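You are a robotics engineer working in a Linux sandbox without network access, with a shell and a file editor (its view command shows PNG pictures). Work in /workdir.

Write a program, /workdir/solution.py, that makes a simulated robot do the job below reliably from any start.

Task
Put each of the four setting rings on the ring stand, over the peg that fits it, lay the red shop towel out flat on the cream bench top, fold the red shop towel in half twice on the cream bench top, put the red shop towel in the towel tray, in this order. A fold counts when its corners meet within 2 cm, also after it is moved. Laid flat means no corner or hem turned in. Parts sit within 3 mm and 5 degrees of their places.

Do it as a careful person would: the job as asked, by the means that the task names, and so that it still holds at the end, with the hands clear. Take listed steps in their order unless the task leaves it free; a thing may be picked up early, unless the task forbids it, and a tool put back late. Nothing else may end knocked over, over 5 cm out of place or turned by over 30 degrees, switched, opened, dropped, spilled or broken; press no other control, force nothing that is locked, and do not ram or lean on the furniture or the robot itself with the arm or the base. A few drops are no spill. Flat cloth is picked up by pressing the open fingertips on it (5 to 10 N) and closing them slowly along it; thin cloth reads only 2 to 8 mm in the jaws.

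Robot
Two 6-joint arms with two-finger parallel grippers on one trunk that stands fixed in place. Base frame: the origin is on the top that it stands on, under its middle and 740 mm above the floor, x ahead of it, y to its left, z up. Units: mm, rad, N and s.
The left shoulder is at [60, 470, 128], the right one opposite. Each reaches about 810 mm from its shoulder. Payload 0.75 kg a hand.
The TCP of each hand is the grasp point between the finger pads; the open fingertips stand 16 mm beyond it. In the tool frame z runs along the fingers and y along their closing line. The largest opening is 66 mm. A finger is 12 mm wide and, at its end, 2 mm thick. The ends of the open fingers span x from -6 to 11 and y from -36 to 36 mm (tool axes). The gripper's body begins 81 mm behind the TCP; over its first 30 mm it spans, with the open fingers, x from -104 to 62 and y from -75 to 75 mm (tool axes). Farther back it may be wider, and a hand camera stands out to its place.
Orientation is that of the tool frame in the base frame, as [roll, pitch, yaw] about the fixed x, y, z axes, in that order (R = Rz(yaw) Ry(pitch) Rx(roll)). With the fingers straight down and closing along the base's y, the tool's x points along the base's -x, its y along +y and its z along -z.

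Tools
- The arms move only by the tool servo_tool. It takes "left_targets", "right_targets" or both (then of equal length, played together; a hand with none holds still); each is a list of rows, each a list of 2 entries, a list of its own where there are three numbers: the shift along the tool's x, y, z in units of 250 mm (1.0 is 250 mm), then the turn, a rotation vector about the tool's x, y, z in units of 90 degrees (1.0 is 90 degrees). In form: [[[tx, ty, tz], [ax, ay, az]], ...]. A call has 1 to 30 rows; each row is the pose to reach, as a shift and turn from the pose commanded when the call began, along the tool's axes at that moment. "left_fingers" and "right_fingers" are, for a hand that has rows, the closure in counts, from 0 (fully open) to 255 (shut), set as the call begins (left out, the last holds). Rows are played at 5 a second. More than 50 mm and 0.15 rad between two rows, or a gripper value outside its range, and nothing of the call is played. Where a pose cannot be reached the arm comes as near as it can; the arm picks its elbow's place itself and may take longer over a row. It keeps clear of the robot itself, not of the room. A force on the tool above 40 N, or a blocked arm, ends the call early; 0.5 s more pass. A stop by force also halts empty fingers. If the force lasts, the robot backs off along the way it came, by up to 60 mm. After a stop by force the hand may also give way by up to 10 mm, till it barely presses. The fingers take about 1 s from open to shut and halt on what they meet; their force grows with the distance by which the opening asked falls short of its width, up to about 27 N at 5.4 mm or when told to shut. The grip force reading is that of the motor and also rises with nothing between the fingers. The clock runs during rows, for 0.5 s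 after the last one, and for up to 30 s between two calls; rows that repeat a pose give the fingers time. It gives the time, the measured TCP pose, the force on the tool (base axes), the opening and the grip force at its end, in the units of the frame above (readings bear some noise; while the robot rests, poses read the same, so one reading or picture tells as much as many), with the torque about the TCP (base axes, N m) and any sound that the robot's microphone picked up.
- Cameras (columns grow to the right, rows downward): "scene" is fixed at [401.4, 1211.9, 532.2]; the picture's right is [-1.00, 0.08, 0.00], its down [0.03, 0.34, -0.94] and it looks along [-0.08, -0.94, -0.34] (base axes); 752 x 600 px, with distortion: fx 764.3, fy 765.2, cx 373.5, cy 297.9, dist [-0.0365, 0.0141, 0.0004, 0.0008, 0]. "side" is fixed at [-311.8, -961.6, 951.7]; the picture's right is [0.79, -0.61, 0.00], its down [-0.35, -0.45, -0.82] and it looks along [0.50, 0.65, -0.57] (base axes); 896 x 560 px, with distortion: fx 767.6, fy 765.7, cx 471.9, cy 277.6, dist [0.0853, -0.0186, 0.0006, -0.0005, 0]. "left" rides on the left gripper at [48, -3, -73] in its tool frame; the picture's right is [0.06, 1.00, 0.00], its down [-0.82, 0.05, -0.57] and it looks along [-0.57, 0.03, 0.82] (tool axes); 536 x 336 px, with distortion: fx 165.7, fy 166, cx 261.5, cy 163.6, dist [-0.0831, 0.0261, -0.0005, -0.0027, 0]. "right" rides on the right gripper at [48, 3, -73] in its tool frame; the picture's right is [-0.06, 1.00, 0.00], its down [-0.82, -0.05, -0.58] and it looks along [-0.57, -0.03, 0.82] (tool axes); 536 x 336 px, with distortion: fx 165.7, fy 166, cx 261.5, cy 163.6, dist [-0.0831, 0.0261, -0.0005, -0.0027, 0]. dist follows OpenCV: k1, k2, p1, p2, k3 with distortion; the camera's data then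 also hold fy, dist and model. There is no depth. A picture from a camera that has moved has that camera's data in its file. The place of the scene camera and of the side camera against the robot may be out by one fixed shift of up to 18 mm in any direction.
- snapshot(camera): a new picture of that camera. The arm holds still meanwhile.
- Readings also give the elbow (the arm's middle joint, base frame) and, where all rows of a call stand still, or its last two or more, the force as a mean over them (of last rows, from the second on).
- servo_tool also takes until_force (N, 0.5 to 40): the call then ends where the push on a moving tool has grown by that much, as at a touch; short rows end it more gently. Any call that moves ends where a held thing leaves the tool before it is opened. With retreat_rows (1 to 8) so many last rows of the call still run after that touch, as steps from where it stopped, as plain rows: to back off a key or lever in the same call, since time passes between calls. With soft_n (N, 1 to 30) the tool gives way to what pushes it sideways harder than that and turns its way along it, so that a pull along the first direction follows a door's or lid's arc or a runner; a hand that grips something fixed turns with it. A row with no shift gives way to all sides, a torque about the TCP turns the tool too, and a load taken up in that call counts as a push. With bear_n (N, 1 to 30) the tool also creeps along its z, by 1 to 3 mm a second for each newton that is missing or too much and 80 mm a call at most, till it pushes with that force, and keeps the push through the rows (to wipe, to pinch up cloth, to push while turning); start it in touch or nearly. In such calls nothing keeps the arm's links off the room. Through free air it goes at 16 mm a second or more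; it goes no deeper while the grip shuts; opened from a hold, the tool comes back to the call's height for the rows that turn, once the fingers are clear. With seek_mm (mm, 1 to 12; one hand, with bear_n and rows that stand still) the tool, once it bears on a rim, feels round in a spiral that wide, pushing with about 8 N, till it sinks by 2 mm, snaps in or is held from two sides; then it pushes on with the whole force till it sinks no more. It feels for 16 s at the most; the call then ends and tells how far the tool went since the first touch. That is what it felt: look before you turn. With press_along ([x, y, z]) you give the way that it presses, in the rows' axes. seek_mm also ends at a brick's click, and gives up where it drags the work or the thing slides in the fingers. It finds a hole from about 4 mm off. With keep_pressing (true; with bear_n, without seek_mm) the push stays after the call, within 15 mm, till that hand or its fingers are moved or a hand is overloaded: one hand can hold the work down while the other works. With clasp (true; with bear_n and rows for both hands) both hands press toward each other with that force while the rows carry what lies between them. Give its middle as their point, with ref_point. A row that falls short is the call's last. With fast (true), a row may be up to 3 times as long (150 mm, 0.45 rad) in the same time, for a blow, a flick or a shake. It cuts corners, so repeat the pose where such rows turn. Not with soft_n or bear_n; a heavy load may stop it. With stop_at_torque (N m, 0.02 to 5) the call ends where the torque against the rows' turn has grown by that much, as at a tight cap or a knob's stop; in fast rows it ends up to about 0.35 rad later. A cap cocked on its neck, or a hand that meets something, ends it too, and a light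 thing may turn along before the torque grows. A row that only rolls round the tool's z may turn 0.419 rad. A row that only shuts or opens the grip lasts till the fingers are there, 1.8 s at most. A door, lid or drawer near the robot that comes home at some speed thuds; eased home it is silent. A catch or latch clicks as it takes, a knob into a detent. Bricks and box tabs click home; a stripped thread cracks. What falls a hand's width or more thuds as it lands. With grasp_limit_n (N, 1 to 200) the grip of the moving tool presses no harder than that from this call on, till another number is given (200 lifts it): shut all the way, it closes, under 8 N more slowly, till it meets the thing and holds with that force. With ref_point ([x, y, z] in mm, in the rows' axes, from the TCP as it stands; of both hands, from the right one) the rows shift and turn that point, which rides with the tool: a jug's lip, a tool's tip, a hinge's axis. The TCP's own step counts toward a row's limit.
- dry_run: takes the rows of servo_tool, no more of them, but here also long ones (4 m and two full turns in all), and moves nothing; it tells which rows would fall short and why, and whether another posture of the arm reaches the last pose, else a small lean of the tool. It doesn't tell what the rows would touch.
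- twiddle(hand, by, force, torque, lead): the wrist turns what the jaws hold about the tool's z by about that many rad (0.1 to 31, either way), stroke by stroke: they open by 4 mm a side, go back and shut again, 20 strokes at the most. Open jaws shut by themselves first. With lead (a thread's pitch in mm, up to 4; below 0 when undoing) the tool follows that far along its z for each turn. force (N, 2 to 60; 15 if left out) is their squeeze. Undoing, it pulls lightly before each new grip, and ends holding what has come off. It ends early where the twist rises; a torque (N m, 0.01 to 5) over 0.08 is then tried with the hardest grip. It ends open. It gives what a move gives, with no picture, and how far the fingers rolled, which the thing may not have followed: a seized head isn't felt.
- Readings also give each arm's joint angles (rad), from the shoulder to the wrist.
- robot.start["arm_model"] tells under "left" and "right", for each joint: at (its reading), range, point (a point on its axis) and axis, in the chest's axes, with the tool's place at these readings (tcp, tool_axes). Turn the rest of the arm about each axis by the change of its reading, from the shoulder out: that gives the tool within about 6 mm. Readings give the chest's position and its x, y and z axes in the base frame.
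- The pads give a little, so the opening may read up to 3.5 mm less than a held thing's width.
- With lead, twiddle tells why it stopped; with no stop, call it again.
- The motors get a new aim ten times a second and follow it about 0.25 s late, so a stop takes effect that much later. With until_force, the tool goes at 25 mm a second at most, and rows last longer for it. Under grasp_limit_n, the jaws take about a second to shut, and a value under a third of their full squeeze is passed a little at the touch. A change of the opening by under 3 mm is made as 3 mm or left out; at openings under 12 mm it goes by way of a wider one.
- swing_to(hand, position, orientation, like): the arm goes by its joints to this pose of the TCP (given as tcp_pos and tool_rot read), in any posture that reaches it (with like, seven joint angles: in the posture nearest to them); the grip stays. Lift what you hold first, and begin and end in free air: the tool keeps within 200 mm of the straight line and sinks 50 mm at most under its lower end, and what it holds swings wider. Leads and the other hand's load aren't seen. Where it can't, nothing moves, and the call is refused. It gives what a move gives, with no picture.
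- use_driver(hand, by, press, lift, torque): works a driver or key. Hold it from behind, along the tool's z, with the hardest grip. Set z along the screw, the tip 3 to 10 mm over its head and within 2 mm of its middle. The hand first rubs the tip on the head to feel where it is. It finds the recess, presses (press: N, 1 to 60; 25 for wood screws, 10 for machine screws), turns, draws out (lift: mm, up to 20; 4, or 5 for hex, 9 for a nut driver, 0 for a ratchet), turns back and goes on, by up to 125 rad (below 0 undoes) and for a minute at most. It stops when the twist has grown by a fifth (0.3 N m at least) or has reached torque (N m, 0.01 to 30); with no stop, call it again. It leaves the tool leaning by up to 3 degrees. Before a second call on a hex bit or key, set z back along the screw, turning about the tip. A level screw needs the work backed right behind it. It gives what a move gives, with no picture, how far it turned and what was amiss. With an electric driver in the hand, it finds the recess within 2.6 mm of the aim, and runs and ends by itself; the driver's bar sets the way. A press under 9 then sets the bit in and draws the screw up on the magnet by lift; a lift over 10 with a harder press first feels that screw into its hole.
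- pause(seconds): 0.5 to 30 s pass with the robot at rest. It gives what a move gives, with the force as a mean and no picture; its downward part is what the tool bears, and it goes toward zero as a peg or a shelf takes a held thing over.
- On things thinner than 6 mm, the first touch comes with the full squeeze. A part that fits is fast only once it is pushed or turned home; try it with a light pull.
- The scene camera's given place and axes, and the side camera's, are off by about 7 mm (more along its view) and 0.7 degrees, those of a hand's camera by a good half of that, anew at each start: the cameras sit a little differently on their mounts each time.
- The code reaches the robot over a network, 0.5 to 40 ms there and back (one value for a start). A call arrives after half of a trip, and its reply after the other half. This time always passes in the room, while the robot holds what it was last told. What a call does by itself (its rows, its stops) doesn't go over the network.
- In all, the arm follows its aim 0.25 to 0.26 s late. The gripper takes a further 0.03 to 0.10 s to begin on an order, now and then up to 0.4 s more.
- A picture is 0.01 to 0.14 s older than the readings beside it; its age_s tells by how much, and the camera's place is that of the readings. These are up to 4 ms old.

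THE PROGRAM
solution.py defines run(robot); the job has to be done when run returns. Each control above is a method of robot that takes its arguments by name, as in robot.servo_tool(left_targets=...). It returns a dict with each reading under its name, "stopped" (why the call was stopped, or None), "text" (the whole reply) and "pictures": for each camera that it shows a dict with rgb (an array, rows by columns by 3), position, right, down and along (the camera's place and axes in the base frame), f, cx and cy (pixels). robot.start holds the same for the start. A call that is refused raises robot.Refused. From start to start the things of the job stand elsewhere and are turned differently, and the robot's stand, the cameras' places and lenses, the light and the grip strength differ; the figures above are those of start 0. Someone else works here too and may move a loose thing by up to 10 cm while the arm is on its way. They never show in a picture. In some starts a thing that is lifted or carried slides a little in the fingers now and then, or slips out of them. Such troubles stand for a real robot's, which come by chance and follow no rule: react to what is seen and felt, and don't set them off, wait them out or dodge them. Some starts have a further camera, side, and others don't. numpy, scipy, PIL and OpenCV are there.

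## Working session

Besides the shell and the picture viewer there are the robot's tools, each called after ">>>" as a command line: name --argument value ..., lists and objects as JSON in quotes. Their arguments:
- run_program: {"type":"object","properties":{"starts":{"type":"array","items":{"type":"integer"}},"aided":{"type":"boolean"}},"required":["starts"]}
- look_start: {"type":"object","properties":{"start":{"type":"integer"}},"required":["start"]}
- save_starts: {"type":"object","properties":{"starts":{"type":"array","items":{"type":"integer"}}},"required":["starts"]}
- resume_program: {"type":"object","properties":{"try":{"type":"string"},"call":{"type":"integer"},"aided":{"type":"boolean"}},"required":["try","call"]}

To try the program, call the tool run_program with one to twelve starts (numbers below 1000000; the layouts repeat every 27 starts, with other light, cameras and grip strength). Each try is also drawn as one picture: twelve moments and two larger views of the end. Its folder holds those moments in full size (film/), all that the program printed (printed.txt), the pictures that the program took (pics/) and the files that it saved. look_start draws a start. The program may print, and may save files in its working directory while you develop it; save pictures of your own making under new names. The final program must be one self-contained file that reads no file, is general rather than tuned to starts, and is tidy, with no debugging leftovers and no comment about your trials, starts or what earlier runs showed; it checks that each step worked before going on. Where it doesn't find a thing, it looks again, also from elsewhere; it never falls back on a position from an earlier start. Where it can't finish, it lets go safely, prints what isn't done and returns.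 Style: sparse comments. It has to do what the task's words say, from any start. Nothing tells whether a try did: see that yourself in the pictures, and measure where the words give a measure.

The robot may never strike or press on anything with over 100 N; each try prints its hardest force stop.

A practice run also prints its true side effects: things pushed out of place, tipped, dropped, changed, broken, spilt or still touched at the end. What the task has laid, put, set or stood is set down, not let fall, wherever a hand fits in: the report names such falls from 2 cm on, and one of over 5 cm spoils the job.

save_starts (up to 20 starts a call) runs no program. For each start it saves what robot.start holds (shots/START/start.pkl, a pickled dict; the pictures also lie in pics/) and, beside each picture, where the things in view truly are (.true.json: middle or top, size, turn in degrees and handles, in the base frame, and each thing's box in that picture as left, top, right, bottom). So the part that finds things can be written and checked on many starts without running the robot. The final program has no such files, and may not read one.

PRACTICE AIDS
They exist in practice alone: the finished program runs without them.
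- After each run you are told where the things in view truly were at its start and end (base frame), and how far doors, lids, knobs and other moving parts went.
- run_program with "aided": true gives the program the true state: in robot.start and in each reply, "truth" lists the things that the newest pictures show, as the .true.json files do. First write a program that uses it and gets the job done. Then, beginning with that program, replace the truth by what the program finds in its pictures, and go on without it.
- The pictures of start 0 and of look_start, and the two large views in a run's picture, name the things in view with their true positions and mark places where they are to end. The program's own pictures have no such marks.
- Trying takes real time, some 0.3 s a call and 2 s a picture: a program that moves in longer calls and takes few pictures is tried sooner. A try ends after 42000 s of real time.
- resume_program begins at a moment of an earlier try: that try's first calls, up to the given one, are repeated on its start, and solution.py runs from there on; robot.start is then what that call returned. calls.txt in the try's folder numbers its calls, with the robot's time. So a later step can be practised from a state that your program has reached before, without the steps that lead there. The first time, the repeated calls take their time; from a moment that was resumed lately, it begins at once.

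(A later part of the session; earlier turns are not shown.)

```bash
cd /workdir && cat src/b_calib.py src/c_scene.py
```

```text
# ---------------------------------------------------------------- self-calibration

# TCP (y as for the left arm), heading, lean and the way of the lean
SURVEY = [((330, 500, 270), 0.0, 0.0, 0.0), ((490, 440, 250), -0.1, 0.2, -0.1),
          ((470, 200, 260), 0.0, 0.25, -0.5), ((400, 60, 220), 0.2, 0.35, -0.9),
          ((300, 40, 240), -1.0, 0.2, -1.0), ((260, 150, 300), -1.1, -0.15, -1.1),
          ((230, 120, 170), -2.3, 0.0, 0.0), ((330, 130, 150), -0.6, 0.35, -2.0),
          ((340, 200, 190), 1.0, 0.2, 0.8), ((250, 260, 280), 0.0, -0.1, 0.0)]


def speckle(view, grid):
    """The bench's fine pattern as seen from above, and where it is seen."""
    tone = view.tones(1.2)
    light = tone[..., 0]
    slope = np.hypot(cv2.Sobel(light, cv2.CV_32F, 1, 0), cv2.Sobel(light, cv2.CV_32F, 0, 1)) / 8
    bare = (norm(tone[..., 1:]) < 0.09) & (light > -0.75) & (slope < 0.022) & (view.rgb.max(2) < 252)
    points = grid.points()
    layers = np.dstack([blur(np.log(view.rgb.mean(2) + 5), 0.6), grow(bare, -2)]).astype(np.float32)
    top = view.sample(layers, points)
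    seen = ((top[..., 1] > 0.99) & (view.grain(points) < 4)).astype(np.float32)

    def mean(image, sigma):
        return blur(image * seen, sigma) / (blur(seen, sigma) + 1e-6)

    band = (mean(top[..., 0], 1.0) - mean(top[..., 0], 3.5)) * seen
    return np.clip(band / (np.sqrt(mean(band * band, 7)) + 1e-3), -2.5, 2.5), seen


def match_speckle(first, second, search, half=16, stride=18):
    """Raster indices of patches of one top view and of their matches in another."""
    (a, seen_a), (b, seen_b) = first, second
    shared = cv2.blur(seen_a * seen_b, (2 * half + 1,) * 2)
    r = half + search
    found = []
    for i, j in np.argwhere(shared[r:-r:stride, r:-r:stride] > 0.65) * stride + r:
        patch = a[i - half:i + half + 1, j - half:j + half + 1]
        score = cv2.matchTemplate(b[i - r:i + r + 1, j - r:j + r + 1], patch, cv2.TM_CCORR) / patch.size
        _, best, _, (x, y) = cv2.minMaxLoc(score)
        if best < 0.3 or not (0 < x < 2 * search and 0 < y < 2 * search):
            continue
        dy, dx = [0.5 * (p - n) / (p - 2 * best + n - 1e-9)
                  for p, n in (score[[y - 1, y + 1], x], score[y, [x - 1, x + 1]])]
        score[max(0, y - 3):y + 4, max(0, x - 3):x + 4] = 0
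        if score.max() < 0.8 * best:
            found.append([[i, j], [i + y + dy - search, j + x + dx - search]])
    return np.array(found).reshape(-1, 2, 2)


def calibrate(arms, views):
    """Fit joint offsets and camera mounts so that all views agree on the bench's pattern."""
    grid = Grid((0, -680), (740, 680), 2.0)
    spread = np.tile([0.04] * 6 + [6.0] * 3 + [0.005] * 3, 2)

    def adopt(x):
        for arm, p in zip(arms.values(), (x * spread).reshape(2, 12)):
            arm.offset, arm.mount_error = p[:6], pose(p[6:9], rot(p[9:]))
        for view in views:
            view.place()

    def misfit(x):
        adopt(x)
        T = np.array([view.T for view in views])
        A, B = T[pairs[:, 0]], T[pairs[:, 1]]
        d = np.einsum("nij,nj->ni", A[:, :3, :3], rays[:, 0])
        p = A[:, :3, 3] - d * (A[:, 2, 3] / d[:, 2])[:, None]
        c = np.einsum("nji,nj->ni", B[:, :3, :3], p - B[:, :3, 3])
        return (c[:, :2] / c[:, 2:] - rays[:, 1, :2]) * views[0].K[0, 0]

    x = np.zeros(24)
    adopt(x)
    for search, scales in ((28, (12, 5, 2)), (14, (4, 1.5)), (4, (1.0, 0.6))):
        tops = [speckle(view, grid) for view in views]
        pairs, rays = [], []
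        for i, j in itertools.combinations(range(len(views)), 2):
            for ends in at(grid.place(match_speckle(tops[i], tops[j], search)), 0):
                c = np.array([carry(invert(views[k].T), p) for k, p in zip((i, j), ends)])
                pairs.append((i, j))
                rays.append(c / c[:, 2:])
        if len(pairs) < 40:
            return False
        pairs, rays = np.array(pairs), np.array(rays)
        for scale in scales:
            for _ in range(2):
                weight = 1 / np.hypot(scale, norm(misfit(x)))[:, None]
                x = least_squares(lambda p: np.r_[(misfit(p) * weight).ravel(), 2 * p], x, max_nfev=3).x
        error = norm(misfit(x))
        dbg('calib', search, len(error), 'median', np.median(error), 'good', np.mean(error < 1.2))  #DBG
    across = np.array([views[i].arm is not views[j].arm for i, j in pairs])
    dbg('across', np.sum(across & (error < 1.2)), (x * spread).reshape(2, 12) * ([1000] * 6 + [1] * 3 + [1000] * 3))  #DBG
    return np.sum(error < 1.2) > 200 and np.sum(across & (error < 1.2)) > 25


def survey(rig, rise=0.0):
    """Pictures of the whole bench from both hands, one arm at a time."""
    views = []
    rig.travel({h: arm.rest for h, arm in rig.arms.items()}, floor=200)
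    for hand, arm in rig.arms.items():
        side = np.sign(arm.shoulder[1])
        mounts, taken = [], []
        for (x, y, z), heading, lean, toward in SURVEY:
            goal = pose([x, side * y, z + rise], attitude(side * heading, lean, side * toward))
            rig.travel({hand: goal}, rest=0)
            rig.pause()
            taken.append(rig.look(hand))
            mounts.append(invert(arm.reading) @ arm.tool(taken[-1].q))
        rig.travel({hand: arm.rest}, rest=0)
        # the mount as given, freed from the readings' noise
        drift = pose(np.median([T[:3, 3] for T in mounts], 0), rot(np.median([turn_of(T[:3, :3]) for T in mounts], 0)))
        arm.mount_given = drift @ arm.mount_given
        for view in taken:
            view.q = arm.joints(arm.tool(view.q) @ invert(drift))
            view.place()
        views += taken
    return views


# ---------------------------------------------------------------- the things on the bench

RINGS = ("tiny", "small", "middle", "large")
OUTER = np.array([16.0, 19.0, 23.0, 27.0])
BORE = np.array([4.0, 7.0, 10.0, 14.0])
PEG_AT = np.array([-92.0, -40.0, 18.0, 84.0])
RING_HIGH, BASE_HIGH, PEG_HIGH, TRAY_HIGH, HEAP_HIGH = 16.0, 20.0, 42.0, 30.0, 85.0
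STAND_HALF = np.array([120.0, 34.0])
TRAY_HALF = np.array([117.5, 117.5])

BRIGHT, STEEL, BROWN, BLUE = np.eye(4)


def traits(tone):
    """How bright, steely, brown and blue each place is; each steps by about 1 at a thing's edge."""
    light, red, blue = np.moveaxis(tone, -1, 0)
    steel = np.clip(6 * (blue - red), -0.3, 1.2) * np.clip((0.45 - blue) / 0.15, 0, 1)
    return np.stack([1.2 * light, steel, 1.6 * (red - blue), 0.8 * (blue - red)], -1)


def is_red(tone):
    return tone[..., 1] + tone[..., 2] - np.maximum(tone[..., 2] - 0.15, 0) * 2 > 0.36


def top_view(views, grid, z):
    """The tones at height z, each place from the views that show it best."""
    points = grid.points(z)
    total, weights = 0.0, 1e-12
    for view in views:
        tone = view.sample(view.unhidden(), points, np.nan)
        weight = np.isfinite(tone[..., :1]) / np.maximum(view.grain(points), 0.3)[..., None] ** 6
        total, weights = total + np.nan_to_num(tone) * weight, weights + weight
    return (total / weights).astype(np.float32), weights[..., 0] > 1e-6


def fit_outline(views, outline, place, spread, reaches, hide=None, slack=0.2):
    """Snap a modelled outline to the edges in the pictures; gives the place and how well it agrees."""
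    place, spread = np.array(place, float), np.array(spread, float)
    tones = [traits(view.unhidden(0.6)) for view in views]
    for view, tone in zip(views, tones):
        if hide is not None:
            tone[view.cover(hide)] = np.nan
    agree, seen = 0, 1
    for reach in reaches:
        rows, seen = [], 1
        for view, tone in zip(views, tones):
            points, normals, weights = outline(view.eye, place)
            grain = view.grain(points)
            t = np.linspace(-1, 1, 41) * (reach + 1.5 * grain[:, None])
            profile = view.sample(tone, points[:, None] + at(normals, 0)[:, None] * t[..., None], np.nan)
            profile = np.einsum("ntc,nc->nt", profile, weights)
            k = int(np.clip(1.3 * np.median(grain / (t[:, 1] - t[:, 0])), 1, 10))
            fall = np.nan_to_num(profile[:, :-2 * k] - profile[:, 2 * k:])
            ridge = np.maximum(fall - 0.75 * fall.max(1, keepdims=True), 0) + 1e-9
            offset = np.sum(ridge * t[:, k:-k], 1) / ridge.sum(1)
            visible = np.isfinite(profile[:, 20]) & (grain < 4)
            sight, slopes = points - view.eye, []
            for nudge in np.diag(spread):
                d = (outline(view.eye, place + 1e-4 * nudge)[0] - points) / 1e-4
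                slopes.append(np.sum(normals * (d - sight * d[:, 2:] / sight[:, 2:])[:, :2], 1))
            rows.append(np.column_stack(slopes + [offset, 0.3 + 0.35 * grain])[visible & (fall.max(1) > 0.18)])
            seen += visible.sum()
        rows = np.vstack(rows)
        if len(rows) < 8:
            return place, 0, 0.0
        slopes, offset, noise = rows[:, :-2], rows[:, -2], rows[:, -1]
        step = np.zeros(len(place))
        for scale in (reach, reach / 2, reach / 4, reach / 4):
            weight = 1 / noise / np.hypot(1, (offset - slopes @ step) / max(scale, 0.7))
            A = slopes * weight[:, None]
            step = np.linalg.solve(A.T @ A + np.eye(len(place)), A.T @ (offset * weight))
        place = place + step * spread
        agree = np.sum(np.abs(offset - slopes @ step) < 1.6 * noise + slack)
    return place, agree, agree / seen


def box_outline(eye, place, half, high, weights):
    points, normals = [], []
    for normal in np.round(compass(4)):
        reach = np.abs(across(normal)) @ half - 6
        edge = carry(frame(place), at(normal * half + np.outer(np.arange(-reach, reach, 9), across(normal)), 0))
        normal = frame(place)[:2, :2] @ normal
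        points.append(at(edge, 0.0 if (eye - edge[0])[:2] @ normal > 0 else high))
        normals.append(np.tile(normal, (len(edge), 1)))
    points = np.vstack(points)
    return points, np.vstack(normals), np.tile(weights, (len(points), 1))


def tray_outline(eye, place):
    return box_outline(eye, place, TRAY_HALF, TRAY_HIGH, BLUE)


def pegs_of(stand):
    return stand[:2] + np.outer(PEG_AT, way(stand[2]))


def stand_outline(eye, place, seated=()):
    parts = [box_outline(eye, place, STAND_HALF - 0.7, BASE_HIGH, BROWN - BRIGHT / 4)]
    normals = compass(24)
    for i, centre in enumerate(pegs_of(place)):
        radius, high = (OUTER[i], BASE_HIGH + RING_HIGH) if i in seated else (BORE[i], PEG_HIGH - 2)
        weights = BROWN if i in seated else (BROWN - BRIGHT) / 2
        facing = (eye[:2] - centre) @ normals.T > radius
        points = at(centre + radius * normals, np.where(facing, BASE_HIGH, high))
        parts.append((points, -normals, np.tile(weights, (len(points), 1))))
    return [np.vstack(p) for p in zip(*parts)]


def fit_ring(view, i, centre, reaches=(3, 1.5, 1.5)):
    """Refine the middle of a ring's top face; also gives the share of its edges that is there."""
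    normals = compass(36)
    edges = at(np.vstack([(OUTER[i] - 0.3) * normals, (BORE[i] - 0.3) * normals]), 0)

    def outline(eye, place):
        return at(place, centre[2]) + edges, np.vstack([normals, -normals]), np.repeat([STEEL, BRIGHT], len(normals), 0)

    place, agree, share = fit_outline([view], outline, centre[:2], (5, 5), reaches)
    return at(place, centre[2]), share * (agree > 15)


def fit_held_ring(view, i, centre):
    """The top face's middle of a ring between the fingers, whatever lies behind it, and how distinct it is."""
    light = view.tones(0.8)[..., 0]
    slope = np.dstack([cv2.Sobel(light, cv2.CV_32F, 1, 0), cv2.Sobel(light, cv2.CV_32F, 0, 1)]) / 8
    shifts = np.stack(np.meshgrid(*[np.arange(-15, 15.1, 0.3)] * 2), -1).reshape(-1, 1, 2)
    score = 0.0
    for radius, signed in ((OUTER[i] - 0.3, False), (BORE[i] - 0.2, True)):
        pixels = view.project(centre + at(radius * compass(40), 0))
        normals = unit(across(np.roll(pixels, -1, 0) - np.roll(pixels, 1, 0)))
        normals *= np.sign(np.sum(normals * (pixels - pixels.mean(0))))
        rise = np.sum(cv2.remap(slope, (pixels + shifts).astype(np.float32), None, cv2.INTER_LINEAR) * normals, -1)
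        score = score + np.sqrt(np.maximum(rise, 0) if signed else np.abs(rise)).mean(1)
    sight = unit(view.rays(view.project(centre) + shifts[score.argmax(), 0]))
    return view.eye + sight * norm(centre - view.eye), score.max() / np.median(score)


def ring_likeness(tone, cell):
    """For each size, how much each place of a top view looks like that ring."""
    steel = np.clip(traits(tone) @ STEEL, 0, 1) * (tone[..., 0] > -1.2)
    light = np.clip(tone[..., 0], -1.3, 0.1)
    span = np.arange(-int(34 / cell), int(34 / cell) + 1) * cell
    r = np.hypot(*np.meshgrid(span, span))

    def mean(image, inner, outer):
        kernel = np.clip(np.minimum(r - inner, outer - r) / cell + 0.5, 0, 1)
        return cv2.filter2D(image.astype(np.float32), -1, kernel / kernel.sum())

    scores = []
    for outer, bore in zip(OUTER, BORE):
        face = mean(steel, outer - 4, outer - 0.5) - mean(steel, outer + 1, outer + 4.5)
        hole = mean(light, bore + 0.5, bore + 3.5) - mean(light, bore - 3.5, bore - 0.5)
        scores.append(np.sqrt(np.maximum(face, 0) * np.clip(hole / 0.5, 0, 1)) * mean(steel, bore + 2, outer - 2))
    return np.array(scores)


def spot_rings(views, grid, allowed, z=RING_HIGH):
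    """Places that look like rings, each with its likeness to the four sizes."""
    tone, seen = top_view(views, grid, z)
    scores = ring_likeness(tone, grid.cell) * (allowed & seen)
    found = []
    for _ in range(6):
        i, j = np.unravel_index(scores.max(0).argmax(), grid.shape)
        if scores[:, i, j].max() < 0.2:
            break
        near = norm(grid.xy - grid.xy[i, j])
        found.append((at(grid.xy[i, j], z), scores[:, near < 5].max(1)))
        scores[:, near < 28] = 0
    return found


def rectangle_of(grid, mask):
    """Middle, direction of the long side and the two lengths of a blob."""
    (x, y), (a, b), turn = cv2.minAreaRect(grid.xy[mask])
    return np.array([x, y, np.radians(turn) + (0 if a > b else np.pi / 2)]), max(a, b), min(a, b)


def box_gap(points, place, half, high):
    local = np.abs(carry(invert(frame(place)), points)[..., :2]) - half
    return solid_gap(np.concatenate([local, points[..., 2:] - high], -1))


def post_gap(points, centre, radius, high):
    return solid_gap(np.stack([norm(points[..., :2] - centre[:2]) - radius, points[..., 2] - high], -1))


def solid_gap(d):
    return norm(np.maximum(d, 0)) + np.minimum(d.max(-1), 0)


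def hand_points(width):
    """Points on the outside of a hand, in its tool frame."""
    points = [(x, side * (width / 2 + y), TIP - s)
              for s in (0, 5, 11, 18, 27, 40, 60, 80) for side in (1, -1)
              for x in (-6 - 0.15 * s, 0, 6 + 0.3 * s) for y in (0, min(2 + 0.42 * s, 34))]
    points += itertools.product((-35, 35), (-75, -38, 0, 38, 75), (-81, -111))
    points += [(x, y, z) for x, z in ((-70, -85), (-104, -85), (-125, -115), (-100, -140)) for y in (-25, 25)]
    points += [(x, y, z) for x, z in ((52, -70), (62, -81), (64, -110)) for y in (-15, 15)]
    points += itertools.product((-40, 40), (-40, 40), (-150, -200))
    return np.array(points, float)


class World:
    """Where things were last seen."""

    def __init__(self, arms):
        self.bases = [arm.shoulder[:2] for arm in arms.values()]
        self.low = self.high = self.tray = self.stand = self.heap = None
        self.rings, self.seated = {}, set()

    def on_bench(self, xy, margin=0.0):
        xy = np.asarray(xy)[..., :2]
        return np.all((xy > self.low + margin) & (xy < self.high - margin), -1)

    def robot_gap(self, points):
        gaps = [post_gap(points, np.zeros(2), 58, 170), post_gap(points, np.zeros(2), 28, 2000)]
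        for base in self.bases:
            gaps += [post_gap(points, base, 135, 25), post_gap(points, base, 95, 200)]
        return np.min(gaps, 0)

    def gap(self, points, skip=()):
        """Distance of points from all that stands on or behind the bench."""
        gaps = [self.robot_gap(points), self.high[0] + 15 - points[..., 0]]
        if "tray" not in skip:
            gaps.append(box_gap(points, self.tray, TRAY_HALF, TRAY_HIGH))
        if "stand" not in skip:
            gaps.append(box_gap(points, self.stand, STAND_HALF, BASE_HIGH))
        for i, peg in enumerate(pegs_of(self.stand)):
            if ("peg", i) not in skip:
                gaps.append(post_gap(points, peg, BORE[i], PEG_HIGH))
            if i in self.seated and ("peg", i) not in skip:
                gaps.append(post_gap(points, peg, OUTER[i], BASE_HIGH + RING_HIGH))
        gaps += [post_gap(points, p, OUTER[i], p[2]) for i, p in self.rings.items() if ("ring", i) not in skip]
        if self.heap is not None and "towel" not in skip:
            gaps += [post_gap(points, p, 14, p[2]) for p in self.heap]
        return np.min(gaps, 0)

    def read(self, views):
        """Find everything in pictures of the whole bench; gives the names of what is missing."""
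        grid = Grid((-60, -760), (800, 760), 2.0)
        tone, seen = top_view(views, grid, 0.0)
        bare = seen & (norm(tone[..., 1:]) < 0.06) & (tone[..., 0] > -0.7)
        bare = largest(grow(grow(bare, 4), -9))
        rows, columns = np.flatnonzero(bare.sum(1) > 200), np.flatnonzero(bare.sum(0) > 80)
        if len(rows) < 200 or len(columns) < 400:
            return ["bench"]
        self.low = grid.place([0, columns[0] - 5])
        self.high = grid.place([rows[-1] + 5, columns[-1] + 5])
        grid = Grid(self.low, self.high, 1.5)
        free = self.robot_gap(grid.points(5.0)) > 0
        tone, _ = top_view(views, grid, BASE_HIGH)
        missing = [name for name, found in (("tray", self.find_tray(views, grid, tone)),
                                            ("stand", self.find_stand(views, grid, tone))) if not found]
        if "stand" not in missing:
            free &= box_gap(grid.points(5.0), self.stand, STAND_HALF, BASE_HIGH) > 0
        self.find_heap(grid, tone)
        self.name_rings(spot_rings(views, grid, free))
        return missing + [RINGS[i] + " ring" for i in range(4) if i not in self.rings and i not in self.seated]

    def around(self, centre, half, cell):
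        return Grid(np.maximum(centre[:2] - half, self.low), np.minimum(centre[:2] + half, self.high), cell)

    def read_rings(self, view, centre):
        """Note the rings near a place; gives the sizes seen."""
        grid, sizes = self.around(centre, 170, 1.0), set()
        free = (self.robot_gap(grid.points(5.0)) > 0) & (view.grain(grid.points()) < 3)
        for top, _ in spot_rings([view], grid, free):
            fits = [fit_ring(view, i, top) for i in range(4)]
            i = int(np.argmax([share for _, share in fits]))
            dbg('ring at', top, [round(share, 2) for _, share in fits])  #DBG
            if fits[i][1] > 0.6 and i not in sizes | self.seated:
                self.rings[i] = fits[i][0]
                sizes.add(i)
        return sizes

    def find_tray(self, views, grid, tone):
        blue = largest(grow(grow(traits(tone) @ BLUE > 0.5, -1), 4))
        if blue.sum() * grid.cell ** 2 < 15000:
            return False
        rough = rectangle_of(grid, blue)[0]
        place, agree, _ = fit_outline(views, tray_outline, rough, (5, 5, 0.1), (25, 12, 5, 3))
        if agree > 35:
            self.tray = place
        return agree > 35

    def find_stand(self, views, grid, tone):
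        brown = largest(grow(grow((tone[..., 1] > 0.17) & (tone[..., 2] < -0.08), 2), -4))
        if brown.sum() * grid.cell ** 2 < 3000:
            return False
        rough = rectangle_of(grid, brown)[0]
        fits = [self.fit_stand(views, rough + [*(shift * way(rough[2])), turn], (14, 7, 3, 2))
                for turn in (0, np.pi) for shift in (0, -25, 25)]
        place, agree, share = max(fits, key=lambda fit: fit[1])
        if share > 0.4:
            self.stand = place
        return share > 0.4

    def fit_stand(self, views, place, reaches, hide=None):
        near = sorted(views, key=lambda view: norm(view.eye - at(place, 0)))[:6]
        return fit_outline(near, lambda eye, p: stand_outline(eye, p, self.seated), place, (5, 5, 0.1), reaches, hide, 0.9)

    def find_heap(self, grid, tone):
        """The towel as a set of posts, higher toward its middle."""
        red = largest(grow(is_red(tone), -2))
        self.heap = None
        if red.sum() * grid.cell ** 2 > 4000:
            depth = cv2.distanceTransform(red.astype(np.uint8), cv2.DIST_L2, 5) * grid.cell
            every = np.s_[::int(20 / grid.cell), ::int(20 / grid.cell)]
            self.heap = at(grid.xy[every], np.minimum(40 + 2 * depth[every], HEAP_HIGH))[red[every]]

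    def name_rings(self, found):
        loose = [i for i in range(4) if i not in self.seated]
        found = found + [(None, np.zeros(4))] * len(loose)
        best = max(itertools.permutations(range(len(found)), len(loose)),
                   key=lambda order: sum(found[k][1][i] for i, k in zip(loose, order)))
        self.rings = {i: found[k][0] for i, k in zip(loose, best) if found[k][1][i] > 0.2}
```

```bash
cd /workdir && cat src/d_rings.py; for r in 043 044 045; do echo == $r; grep -v "creep\|checkpoint" runs/${r}_start*/log.txt | cut -c1-220; done
```

```text
# ---------------------------------------------------------------- rings

LEANS = np.radians(np.arange(0, 56, 5))


def look_pose(arm, point, distance, heading=None):
    """The most upright pose that shows a point from that far."""
    outward = arm.outward(point)
    for lean in np.arange(0, 1.2, 0.05):
        R = attitude(outward if heading is None else heading, lean, outward)
        T = pose(point - R[:, 2] * distance, R)
        if arm.reaches(T):
            break
    return T


def look_around(rig, world):
    """Find everything anew."""
    missing = world.read(survey(rig))
    if missing:
        missing = world.read(survey(rig, rise=-40))
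    dbg('look_around', missing)  #DBG
    return missing


def ring_grip(top, heading, lean):
    """The pose in which a hand holds a ring whose top face is at `top`."""
    R = attitude(heading, lean)
    beyond = (8.5 - 6 * np.sin(lean)) / np.cos(lean)
    return pose(top - 5 * UP + R[:, 2] * (beyond - TIP), R)


def ring_points(top, i):
    rim = at(OUTER[i] * compass(12), 0) + top
    return np.vstack([rim, rim - RING_HIGH * UP])


def peg_viewpoint(T, i):
    """From the pose of a seated ring to one that shows its peg behind the held ring."""
    return shifted(T, at(unit(-T[:2, 0]) * (OUTER[i] + 12 - 70 * norm(T[:2, 2])), 62.0))


class Rings:
    def __init__(self, rig, world):
        self.rig, self.world = rig, world
        self.held = self.home = None

    def seat_of(self, i):
        return at(pegs_of(self.world.stand)[i], BASE_HIGH + RING_HIGH)

    def find(self, i):
        """Look where the ring was, then from farther off."""
        rig, world = self.rig, self.world
        if i in world.rings:
            was = world.rings[i]
            arm = min(rig.arms.values(), key=lambda a: a.span(was))
            rig.make_room(arm.name)
            for back, distance in ((15, 110), (100, 170), (-50, 190)):
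                aim = was - at(back * way(arm.outward(was)), 0)
                rig.travel({arm.name: look_pose(arm, aim, distance)}, floor=CLEAR, widths={arm.name: OPEN})
                if i in world.read_rings(rig.look(arm.name), was):
                    return
        raise Lost("can't find the %s ring" % RINGS[i])

    def best_grip(self, arm, top, i, lean, on_peg=False, shift=None):
        """The roomiest way to hold a ring at that place with that lean, and its cost."""
        skip = [("ring", i)] + (["stand", ("peg", i)] if on_peg else [])
        hand = hand_points(min(OPEN, 2 * OUTER[i] + (10 if on_peg else 18)))
        best = (np.inf, None)
        for turn in np.radians(np.arange(-120, 121, 10)):
            T = ring_grip(top, arm.outward(top) + turn, lean)
            also = shifted(T, shift) if shift is not None else peg_viewpoint(T, i) if on_peg else T
            if arm.reaches(T, 600) and arm.reaches(also, 598):
                room = self.world.gap(carry(T, hand), skip).min()
                cost = 40 / max(room, 0.1) + 1.5 * abs(turn) + 12 * lean + 0.2 * max(arm.stretch(T) - 578, 0)
                if room > 1.5 and cost < best[0]:
                    best = (cost, T)
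        return best

    def free_spot(self, arm, i, lean, other=None):
        """Where one hand can set a ring down, best near its peg, for the other to take it."""
        spots = at(Grid((200, -420), (600, 420), 25.0).xy.reshape(-1, 2), RING_HIGH)
        room = self.world.gap(spots, [("ring", i)])
        cost = 0.1 * norm(spots - (self.seat_of(i) if other else arm.true[:3, 3])) + np.maximum(90 - room, 0)
        cost += np.maximum(arm.span(spots) - 545 - 170 * np.sin(lean), 0)
        cost += np.maximum((other or arm).span(spots) - 545, 0)
        for spot in spots[np.argsort(cost + 1e3 * (room < OUTER[i] + 25))[:60]]:
            T = self.best_grip(arm, spot, i, lean)[1]
            if T is not None:
                return T
        raise Trouble("no room to set a ring down")

    def plan(self, i):
        """The hand, its lean and, if it can't serve the peg itself, the hand that will."""
        arms, top = list(self.rig.arms.values()), self.world.rings[i]
        picks = np.array([[self.best_grip(a, top, i, lean)[0] for lean in LEANS] for a in arms])
        puts = np.array([[self.best_grip(a, self.seat_of(i), i, lean, True)[0] for lean in LEANS] for a in arms])
        if np.isinf(picks.min()) or np.isinf(puts.min()):
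            raise Trouble("the %s ring or its peg is out of reach" % RINGS[i])
        direct = (picks + puts).min() < picks.min() + puts.min() + 12 * LEANS[puts.min(0).argmin()] + 7
        a, k = np.unravel_index((picks + puts if direct else picks).argmin(), picks.shape)
        return arms[a], LEANS[k], None if direct else arms[puts.min(1).argmin()]

    def pick(self, arm, i, lean):
        rig, world, hand = self.rig, self.world, arm.name
        T = self.best_grip(arm, world.rings[i], i, lean)[1]
        rig.make_room(hand)
        rig.travel({hand: shifted(T, 45 * UP - 20 * T[:3, 2])}, floor=CLEAR, widths={hand: OPEN})
        top, share = fit_ring(rig.look(hand), i, world.rings[i], (7, 3, 1.5))
        dbg('pick', RINGS[i], hand, 'lean', np.degrees(lean), 'share', share, 'shift', top - world.rings[i])  #DBG
        if share < 0.55:
            raise Trouble("the %s ring has moved" % RINGS[i])
        T, world.rings[i] = shifted(T, top - world.rings[i]), top
        rig.move({hand: shifted(T, 30 * UP)}, step=12, widths={hand: 2 * OUTER[i] + 18}, rest=0)
        rig.creep(hand, [shifted(T, z * UP) for z in (17, 6, 0)])
        rig.grip({hand: 0})
        dbg('  width', arm.width, 'D', 2 * OUTER[i], carry(invert(T), arm.true[:3, 3]))  #DBG
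        if not -4.5 < arm.width - 2 * OUTER[i] < 2.5:
            rig.grip({hand: 2 * OUTER[i] + 18}, rows=3)
            raise Trouble("missed the %s ring" % RINGS[i])
        self.held = arm, i, lean, carry(invert(arm.true), top) * [1, 0, 1]

    def check_hold(self, view):
        """Where the held ring is, provided that it has stayed put in the fingers."""
        arm, i, _, inside = self.held
        expected = carry(view.tool, inside)
        top, distinct = fit_held_ring(view, i, expected)
        dbg('  hold', distinct, inside, carry(invert(view.tool), top) - inside, 'w', arm.width)  #DBG
        if distinct < 1.6 or norm(top - expected) > 2.2 or arm.width < 2 * OUTER[i] - 5:
            raise Trouble("the %s ring has slipped" % RINGS[i])
        return top

    def bring(self, goal):
        """Carry the ring level, over bare bench where that can be, and as low as the way allows."""
        arm, i, _, inside = self.held
        here, skip = arm.true, [("ring", i)]
        a, b = here[:2, 3], goal[:2, 3]
        vias = (a + b) / 2 + 40 * Grid((-4, -4), (5, 5), 1.0).xy.reshape(-1, 2)
        t = np.linspace(0, 1, 12)[:, None, None]
        room = self.world.gap(at(np.vstack([a + t * (vias - a), b + t * (vias - b)]), 5.0), skip)
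        cost = (norm(vias - a) + norm(vias - b)) * (1 + 5 * np.mean(room < OUTER[i] + 15, 0))
        cost += 0.1 * norm(vias - (a + b) / 2)
        reachable = (arm.span(vias) > 270) & (arm.span(vias) < max(arm.span(a), arm.span(b), 550))
        via = pose(at(vias[np.argmin(cost + 1e4 * ~reachable)], 0), blend(here, goal, 0.5)[:3, :3])
        points = np.vstack([carry(invert(here), ring_points(carry(here, inside), i)), hand_points(2 * OUTER[i])])
        for z in (40.0, 60.0, 85.0, 105.0, 140.0):
            route = [self.rig.raised(arm, T, z) for T in (here, via, goal)]
            swept = [carry(blend(A, B, s), points) for A, B in zip(route, route[1:]) for s in t.ravel()]
            if self.world.gap(np.vstack(swept), skip).min() > 10:
                break
        self.rig.move({arm.name: route + [goal]}, step=25)

    def let_go(self, clearance):
        arm, i, _, _ = self.held
        self.rig.grip({arm.name: 2 * OUTER[i] + clearance}, rows=3)
        self.held = None
        self.rig.move({arm.name: self.rig.raised(arm, arm.true, arm.true[2, 3] + 30)}, step=8, rest=0)

    def set_down(self, other=None):
        arm, i, lean, inside = self.held
        T = self.free_spot(arm, i, lean, other)
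        self.bring(shifted(T, 25 * UP))
        self.rig.move({arm.name: shifted(T, 4 * UP)}, step=8)
        self.rig.press(arm.name, 4)
        dbg('  set down', carry(invert(T), arm.true[:3, 3]))  #DBG
        self.world.rings[i] = at(carry(arm.true, inside), RING_HIGH)
        self.let_go(18)

    def sight_peg(self):
        """Bring the ring over its peg and measure both; gives the pose that seats it."""
        rig, world = self.rig, self.world
        arm, i, lean, _ = self.held
        T = self.best_grip(arm, self.seat_of(i), i, lean, True)[1]
        if T is None:
            raise Trouble("can't get the %s ring over its peg" % RINGS[i])
        self.bring(peg_viewpoint(T, i))
        view = rig.look(arm.name)
        top = self.check_hold(view)
        place, agree, share = world.fit_stand([view], world.stand, (9, 4, 2, 1.5), ring_points(top, i))
        dbg('  stand', place - world.stand, agree, share)  #DBG
        if share < 0.5 or agree < 15:
            raise Lost("the ring stand has moved")
        world.stand = place
        return pose(self.seat_of(i) - T[:3, :3] @ carry(invert(view.tool), top), T[:3, :3])

    def thread(self):
        rig, (arm, i, _, _) = self.rig, self.held
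        T, rim = self.sight_peg(), PEG_HIGH - BASE_HIGH
        for _ in range(3):
            rig.move({arm.name: shifted(T, (rim + 32) * UP)}, step=12, rest=0)
            rig.creep(arm.name, [shifted(T, (rim + z) * UP) for z in (19, 10, 4, -2)])
            if norm(arm.true[:2, 3] - T[:2, 3]) < 1.8:
                break
        for attempt in range(6):
            rig.press(arm.name, 7.5, 19, wiggle=2.5 if attempt else 1.5, twist=0.15 if attempt else 0.0)
            short = arm.true[2, 3] - T[2, 3]
            dbg('  pressed', attempt, arm.true[:3, 3] - T[:3, 3], arm.force)  #DBG
            if short < 4.5 or attempt > 1 and short > rim - 2.5:
                break
        if short >= 4.5:
            rig.move({arm.name: rig.raised(arm, arm.true, T[2, 3] + rim + 20)}, step=6)
            rig.get_in_step(arm.name)
            raise Trouble("the %s ring doesn't go on its peg" % RINGS[i])
        self.let_go(10)
        self.world.rings.pop(i)
        self.world.seated.add(i)

    def free_hand(self):
        """After trouble: set down what is still held, or note where it fell."""
        if self.held and self.held[0].width > 2 * OUTER[self.held[1]] - 5:
            try:
                self.set_down()
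            except Trouble:
                self.rig.pause()
        if self.held:
            arm, i, _, _ = self.held
            self.rig.pause(1.0)
            if arm.width > 2 * OUTER[i] - 5:
                self.rig.press(arm.name, 4)
            self.world.rings[i] = at(arm.true[:3, 3], RING_HIGH)
            self.let_go(18)

    def check_stand(self):
        """Measure the stand's place and see which pegs carry their rings."""
        rig, world = self.rig, self.world
        arm = min(rig.arms.values(), key=lambda a: a.span(world.stand))
        rig.make_room(arm.name)
        for distance in (130, 190):
            aim = at(world.stand[:2] - 25 * way(arm.outward(world.stand)), BASE_HIGH)
            rig.travel({arm.name: look_pose(arm, aim, distance)}, floor=CLEAR, widths={arm.name: OPEN})
            view = rig.look(arm.name)
            place, _, share = max((world.fit_stand([view], world.stand + [0, 0, turn], (14, 7, 3, 2))
                                   for turn in (0, 0.15, -0.15, 0.3, -0.3)), key=lambda fit: fit[1])
            brown = traits(view.unhidden()) @ BROWN
            faces = [view.sample(brown, at(peg + (OUTER[i] - 3) * compass(24), BASE_HIGH + RING_HIGH), np.nan)
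                     for i, peg in enumerate(pegs_of(place))]
            dbg('check stand', place, share, [(np.mean(f > 0.5).round(2), np.mean(f < 0.5).round(2)) for f in faces])  #DBG
            if share > 0.5:
                world.stand = place
                world.seated |= {i for i, face in enumerate(faces) if np.mean(face < 0.5) > 0.85}
                world.seated -= {i for i, face in enumerate(faces) if np.mean(face > 0.5) > 0.25}
                world.rings = {i: top for i, top in world.rings.items() if i not in world.seated}
                return
        raise Lost("the ring stand has moved")

    def seat_all(self):
        world, order, stale, searches = self.world, [0, 1, 2, 3], False, 0
        for _ in range(24):
            loose = [i for i in order if i not in world.seated]
            try:
                if stale:
                    stale, searches = False, searches + 1
                    if searches > 5:
                        break
                    if look_around(self.rig, world):
                        self.check_stand()
                elif not loose:
                    self.check_stand()
                    if len(world.seated) == 4:
                        return
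                else:
                    self.find(loose[0])
                    arm, lean, other = self.plan(loose[0])
                    self.pick(arm, loose[0], lean)
                    self.thread() if other is None else self.set_down(other)
            except Trouble as trouble:
                dbg('TROUBLE', trouble)  #DBG
                self.free_hand()
                stale = isinstance(trouble, Lost)
                order = [i for i in order if i not in loose[:1]] + loose[:1]
        raise Trouble("not on its peg: " + ", ".join(RINGS[i] + " ring" for i in order if i not in world.seated))

    # ---- making room on the bench

    def drag(self, i, shift):
        """Slide the stand by one of its rings."""
        rig, top, shift = self.rig, self.seat_of(i) + 4 * UP, at(shift, 0)
        cost, T, arm = min(((*self.best_grip(arm, top, i, lean, True, shift), arm)
                            for arm in rig.arms.values() for lean in LEANS), key=lambda grip: grip[0])
        if T is None:
            raise Trouble("can't get hold of the ring stand")
        rig.make_room(arm.name)
        rig.travel({arm.name: rig.raised(arm, T, T[2, 3] + 45)}, floor=CLEAR, widths={arm.name: 2 * OUTER[i] + 14}, rest=0)
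        rig.creep(arm.name, [shifted(T, z * UP) for z in (28, 16, 6, 0)])
        first = arm.true[:2, 3]
        try:
            rig.grip({arm.name: 0})
            dbg('drag', RINGS[i], arm.name, shift, 'cost', cost, 'width', arm.width)  #DBG
            if abs(arm.width - 2 * OUTER[i]) < 5:
                rig.move({arm.name: shifted(T, shift)}, step=12, rest=2)
                dbg('  dragged', arm.true[:3, 3] - T[:3, 3] - shift, arm.force)  #DBG
        finally:
            self.world.stand = self.world.stand + at(arm.true[:2, 3] - first, 0)
            rig.grip({arm.name: 2 * OUTER[i] + 14}, rows=3)
            rig.move({arm.name: rig.raised(arm, arm.true, arm.true[2, 3] + 35)}, step=8, rest=0)

    def way_out(self, area, half):
        """The shortest clear slide that takes the stand off an area."""
        world, shifts = self.world, Grid((-200, -100), (420, 520), 20.0).xy.reshape(-1, 2)
        rim = at(box_outline(np.zeros(3), world.stand, STAND_HALF, 0.0, BLUE)[0][::3], 5.0)
        swept = rim + at(shifts, 0)[:, None, None] * np.linspace(0, 1, 9)[:, None, None]
        room = world.gap(swept, ["stand"] + [("peg", i) for i in range(4)])
        cost = norm(shifts) + 10 * np.maximum(-box_gap(swept[:, -1], area, half, 500).min(1), 0)
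        cost += 0.04 * norm(shifts) * np.maximum(20 - room, 0).sum(2).mean(1)
        cost += 2 * np.maximum(np.minimum(room[:, 0].min(), 45) - room[:, -1].min(1), 0)
        span = np.min([arm.span(pegs_of(world.stand)[2] + shifts) for arm in self.rig.arms.values()], 0)
        cost += 1e4 * ~world.on_bench(swept[:, -1], 10).all(1) + 3 * np.maximum(span - max(590, span[norm(shifts).argmin()]), 0)
        return shifts[cost.argmin()]

    def slide_stand(self, next_slide):
        """Slide the stand and look at it again until `next_slide` is content."""
        for _ in range(6):
            try:
                self.check_stand()
                i, shift = next_slide()
                if norm(shift) < 12:
                    return True
                self.drag(i, shift)
            except Lost:
                look_around(self.rig, self.world)
            except Trouble as trouble:
                dbg('TROUBLE', trouble)  #DBG
                self.rig.pause()
        return False

    def move_aside(self, area, half):
        def next_slide():
            return 2, self.way_out(area, half) * self.way_out(area, half - 20).any()

        self.home = self.world.stand
        if next_slide()[1].any():
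            self.slide_stand(next_slide)

    def put_back(self):
        def next_slide():
            off = pegs_of(self.home) - pegs_of(self.world.stand)
            return (2, off[2]) if norm(off[2]) > 12 else (0, off[0] * (norm(off[0]) > 20))

        return self.slide_stand(next_slide)


== 043
[0 0s] begin 03:27:25 /workdir/runs/043_start18
[397 617s] shape area 1.01 len [302, 306, 310, 308] bow [2, 5, 6, 4] corners [[107, -113], [413, -118], [416, 192], [107, 190]] | true [[112, 185, 4], [108, -117, 1], [421, -122, 1], [421, 191, 1]] 0.98 11.00
[408 633s]   pressed left at [262. 174.] err [ 0.1 -1.9  2. ] closing 0.1 lean 0.00 F 10.91 w 44.00
[408 633s]   pressed right at [ 261. -103.] err [2.4 1.4 1.7] closing -2.3 lean 0.00 F 10.56 w 43.70
[419 646s]   pressed left at [262. 174.] err [-0.  -0.3  1.8] closing -0.0 lean 0.00 F 10.79 w 44.00
[419 646s]   pressed right at [ 261. -103.] err [-1.2  0.3  1.6] closing 1.2 lean 0.00 F 10.93 w 44.00
[420 652s]   shut left at [262. 174.] err [ 1.  -1.2  1.5] closing 1.0 lean 0.00 F 9.87 w 3.00
[420 652s]   shut right at [ 261. -103.] err [-0.9  0.3  1.5] closing 0.9 lean 0.00 F 9.71 w 2.20
[422 654s]   hoist 0.00 [0. 0.]
[430 671s] shape area 0.52 len [154, 312, 154, 303] bow [3, 6, 1, 1] corners [[224, 190], [226, -122], [380, -116], [379, 187]] | true [[227, 190, 5], [230, -126, 3], [236, -124, 1], [235, 191, 1]] 0.51 17.00
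[430 671s] STAGE fold1 [[227, 190, 5], [230, -126, 3], [236, -124, 1], [235, 191, 1]] nearest [9. 7. 7. 9.] max3 317 max2 317 open 0.51
[441 688s]   pressed left at [366.  35.] err [ 1.5 -4.4  2.5] closing -4.4 lean 0.20 F 9.63 w 50.30
[441 688s]   pressed right at [237.  34.] err [1.7 7.3 3. ] closing -7.3 lean 0.00 F 10.58 w 50.00
[452 701s]   pressed left at [366.  35.] err [ 1.  -0.4  2.3] closing -0.4 lean 0.20 F 10.61 w 50.30
[452 701s]   pressed right at [237.  34.] err [-0.8 -4.8  2.8] closing 4.8 lean 0.00 F 11.99 w 49.60
[463 714s]   pressed left at [366.  35.] err [-1.8  3.2  2.1] closing 3.3 lean 0.20 F 12.28 w 50.00
[463 714s]   pressed right at [237.  34.] err [-0.6  0.9  2.8] closing -0.9 lean 0.00 F 12.35 w 50.00
[474 727s]   pressed left at [366.  35.] err [1.8 0.3 2. ] closing 0.3 lean 0.20 F 11.69 w 50.00
[474 727s]   pressed right at [237.  34.] err [1.2 0.7 2.9] closing -0.6 lean 0.00 F 11.71 w 49.60
[475 730s]   shut left at [366.  35.] err [1.  0.2 2.4] closing 0.2 lean 0.20 F 12.56 w 8.90
[475 730s]   shut right at [237.  34.] err [1.3 1.  2.8] closing -1.0 lean 0.00 F 11.51 w 4.40
[479 735s]   hang5 [[228, 171, 47], [228, 149, 40], [232, 160, 39], [236, 160, 38]]
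[486 749s] shape area 0.26 len [154, 157, 146, 156] bow [3, 2, 1, 4] corners [[222, -103], [378, -120], [401, 24], [246, 49]] | true [[247, 45, 7], [244, 40, 1], [248, 47, 3], [253, 51, 5]] 0.26 17.00
[486 749s] STAGE fold2 [[247, 45, 7], [244, 40, 1], [248, 47, 3], [253, 51, 5]] nearest [5. 8. 5. 7.] max3 15 max2 14 open 0.26
[493 764s]   pressed right at [ 301. -107.] err [2.3 2.5 2.5] closing 3.0 lean 0.12 F 9.86 w 41.40
[494 768s]   shut right at [ 301. -107.] err [4.2 4.4 1.6] closing 5.0 lean 0.12 F 9.42 w 10.00
[497 771s]   rim [[236, -87, 7], [233, -86, 1], [235, -78, 3], [240, -74, 5]]
[499 775s]   in [[236, -272, 11], [236, -261, 5], [240, -253, 7], [246, -250, 9]]
[503 783s] shape area 0.27 len [149, 162, 149, 155] bow [2, 6, 2, 2] corners [[239, -251], [239, -413], [389, -411], [388, -256]] | true [[236, -271, 11], [236, -261, 5], [240, -253, 7], [246, -250, 9]] 0.26 28.00
[505 784s] shape area 0.27 len [149, 162, 149, 155] bow [2, 6, 2, 3] corners [[239, -251], [239, -414], [388, -411], [388, -256]] | true [[236, -271, 11], [236, -261, 5], [240, -253, 7], [246, -250, 9]] 0.26 28.00
[505 784s] STAGE tray [[236, -271, 11], [236, -261, 5], [240, -253, 7], [246, -250, 9]] nearest [12.  9.  7.  7.] max3 23 max2 23 open 0.26
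== 044
[0 0s] begin 03:36:43 /workdir/runs/044_start22
[357 556s] shape area 0.52 len [157, 307, 152, 303] bow [4, 7, 2, 2] corners [[225, 188], [225, -120], [378, -116], [382, 187]] | true [[227, 190, 7], [231, -122, 9], [234, -121, 1], [239, 193, 5]] 0.50 17.00
[395 592s] in left hover [0.8 0.3 3.6] Fy -8.5 pressed [ 3.  -3.3  3.5] cloth seems to shift [ 2.4 -3.6] q 0.55 -> rel y 0.3
[395 592s] in right hover [-0.7 -0.3  4.1] Fy 7.7 pressed [1.1 4.5 3.3] cloth seems to shift [1.6 4.4] q 0.72 -> rel y 0.1
[403 599s] in left hover [-1.1  1.   4.4] Fy -8.0 pressed [ 1.4 -2.1  3.2] cloth seems to shift [ 2.  -2.8] q 0.54 -> rel y 0.7
[403 599s] in right hover [-0.3  0.1  4.3] Fy 7.8 pressed [1.9 5.4 3.2] cloth seems to shift [2.4 5.2] q 0.70 -> rel y 0.2
[411 606s] in left hover [ 0.3 -1.3  4.4] Fy -8.4 pressed [ 2.7 -3.9  3.3] cloth seems to shift [ 2.4 -2.4] q 0.60 -> rel y -1.5
[411 606s] in right hover [ 1.1 -0.4  4.5] Fy 7.7 pressed [2.6 4.5 3.4] cloth seems to shift [0.4 4. ] q 0.60 -> rel y 0.5
[419 613s] out left hover [-0.1  0.6  3.8] Fy 6.8 pressed [ 1.4 -3.8  3.1] cloth seems to shift [ 1.6 -4.4] q 0.62 -> rel y 0.6
[419 613s] out right hover [-0.4  0.4  4.6] Fy -4.5 pressed [1.7 5.8 3.3] cloth seems to shift [2.  5.2] q 0.68 -> rel y 0.6
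[427 621s] out left hover [ 0.  -0.1  3.7] Fy 6.0 pressed [ 2.6 -4.7  3.2] cloth seems to shift [ 2.4 -4.4] q 0.59 -> rel y -0.3
[427 621s] out right hover [0.1 1.  4.2] Fy -6.0 pressed [2.1 7.3 3.2] cloth seems to shift [1.6 6. ] q 0.65 -> rel y 1.3
[435 627s] plain left hover [-0.1  0.4  3.5] Fy -1.9 pressed [ 0.6 -0.3  2.8] cloth seems to shift [ 0.8 -0.8] q 0.59 -> rel y 0.5
[435 627s] plain right hover [ 0.3 -1.6  4.1] Fy 1.2 pressed [1.3 0.5 2.6] cloth seems to shift [0.4 1.6] q 0.68 -> rel y -1.1
[443 633s] plain left hover [0.4 0.7 3.2] Fy 2.4 pressed [ 1.1 -1.   2.8] cloth seems to shift [ 0.8 -1.6] q 0.64 -> rel y 0.6
[443 633s] plain right hover [-1.5 -1.1  5. ] Fy 1.3 pressed [-0.4  1.6  2.6] cloth seems to shift [0.4 2. ] q 0.60 -> rel y -0.4
[445 635s] [[276. 213.   8.]
 [209. -88.   9.]
 [211. -88.   1.]
 [286. 214.   6.]]
== 045
[0 0s] begin 03:52:26 /workdir/runs/045_start18
[489 750s] shape area 0.26 len [155, 156, 146, 155] bow [3, 2, 1, 3] corners [[222, -103], [378, -120], [400, 25], [247, 50]] | true [[247, 45, 7], [244, 40, 1], [248, 47, 3], [253, 51, 5]] 0.26 17.00
[492 761s]   hover right at [ 302. -102.] err [-1.6 -0.4  7.1] closing 0.5 lean 0.15 F 2.15 w 40.00
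[493 763s]   pressed right at [ 302. -102.] err [-1.5 -0.6  2.8] closing -0.4 lean 0.15 F 9.72 w 39.60
[494 765s]   shut right at [ 302. -102.] err [ 1.7 18.2  2.8] closing 18.5 lean 0.15 F 8.53 w 7.80
[496 766s]   pinched [[234, 40, 7], [240, 52, 1], [244, 59, 3], [249, 63, 5]]
[498 768s]   rim [[230, -101, 6], [235, -90, 1], [237, -82, 3], [241, -77, 5]]
[500 772s]   in [[233, -278, 11], [245, -257, 5], [246, -255, 7], [249, -253, 10]]
[504 780s] shape area 0.27 len [159, 152, 155, 151] bow [15, 2, 1, 3] corners [[242, -413], [394, -415], [395, -260], [244, -254]] | true [[232, -278, 11], [245, -257, 5], [246, -255, 7], [249, -252, 10]] 0.27 24.00
[506 782s] shape area 0.27 len [158, 151, 155, 150] bow [15, 2, 1, 3] corners [[243, -412], [394, -415], [395, -260], [244, -253]] | true [[232, -278, 11], [245, -257, 5], [246, -255, 7], [249, -252, 10]] 0.27 24.00
[506 782s] STAGE tray [[232, -278, 11], [245, -257, 5], [246, -255, 7], [249, -252, 10]] nearest [25.  3.  3.  5.] max3 31 max2 31 open 0.27
```

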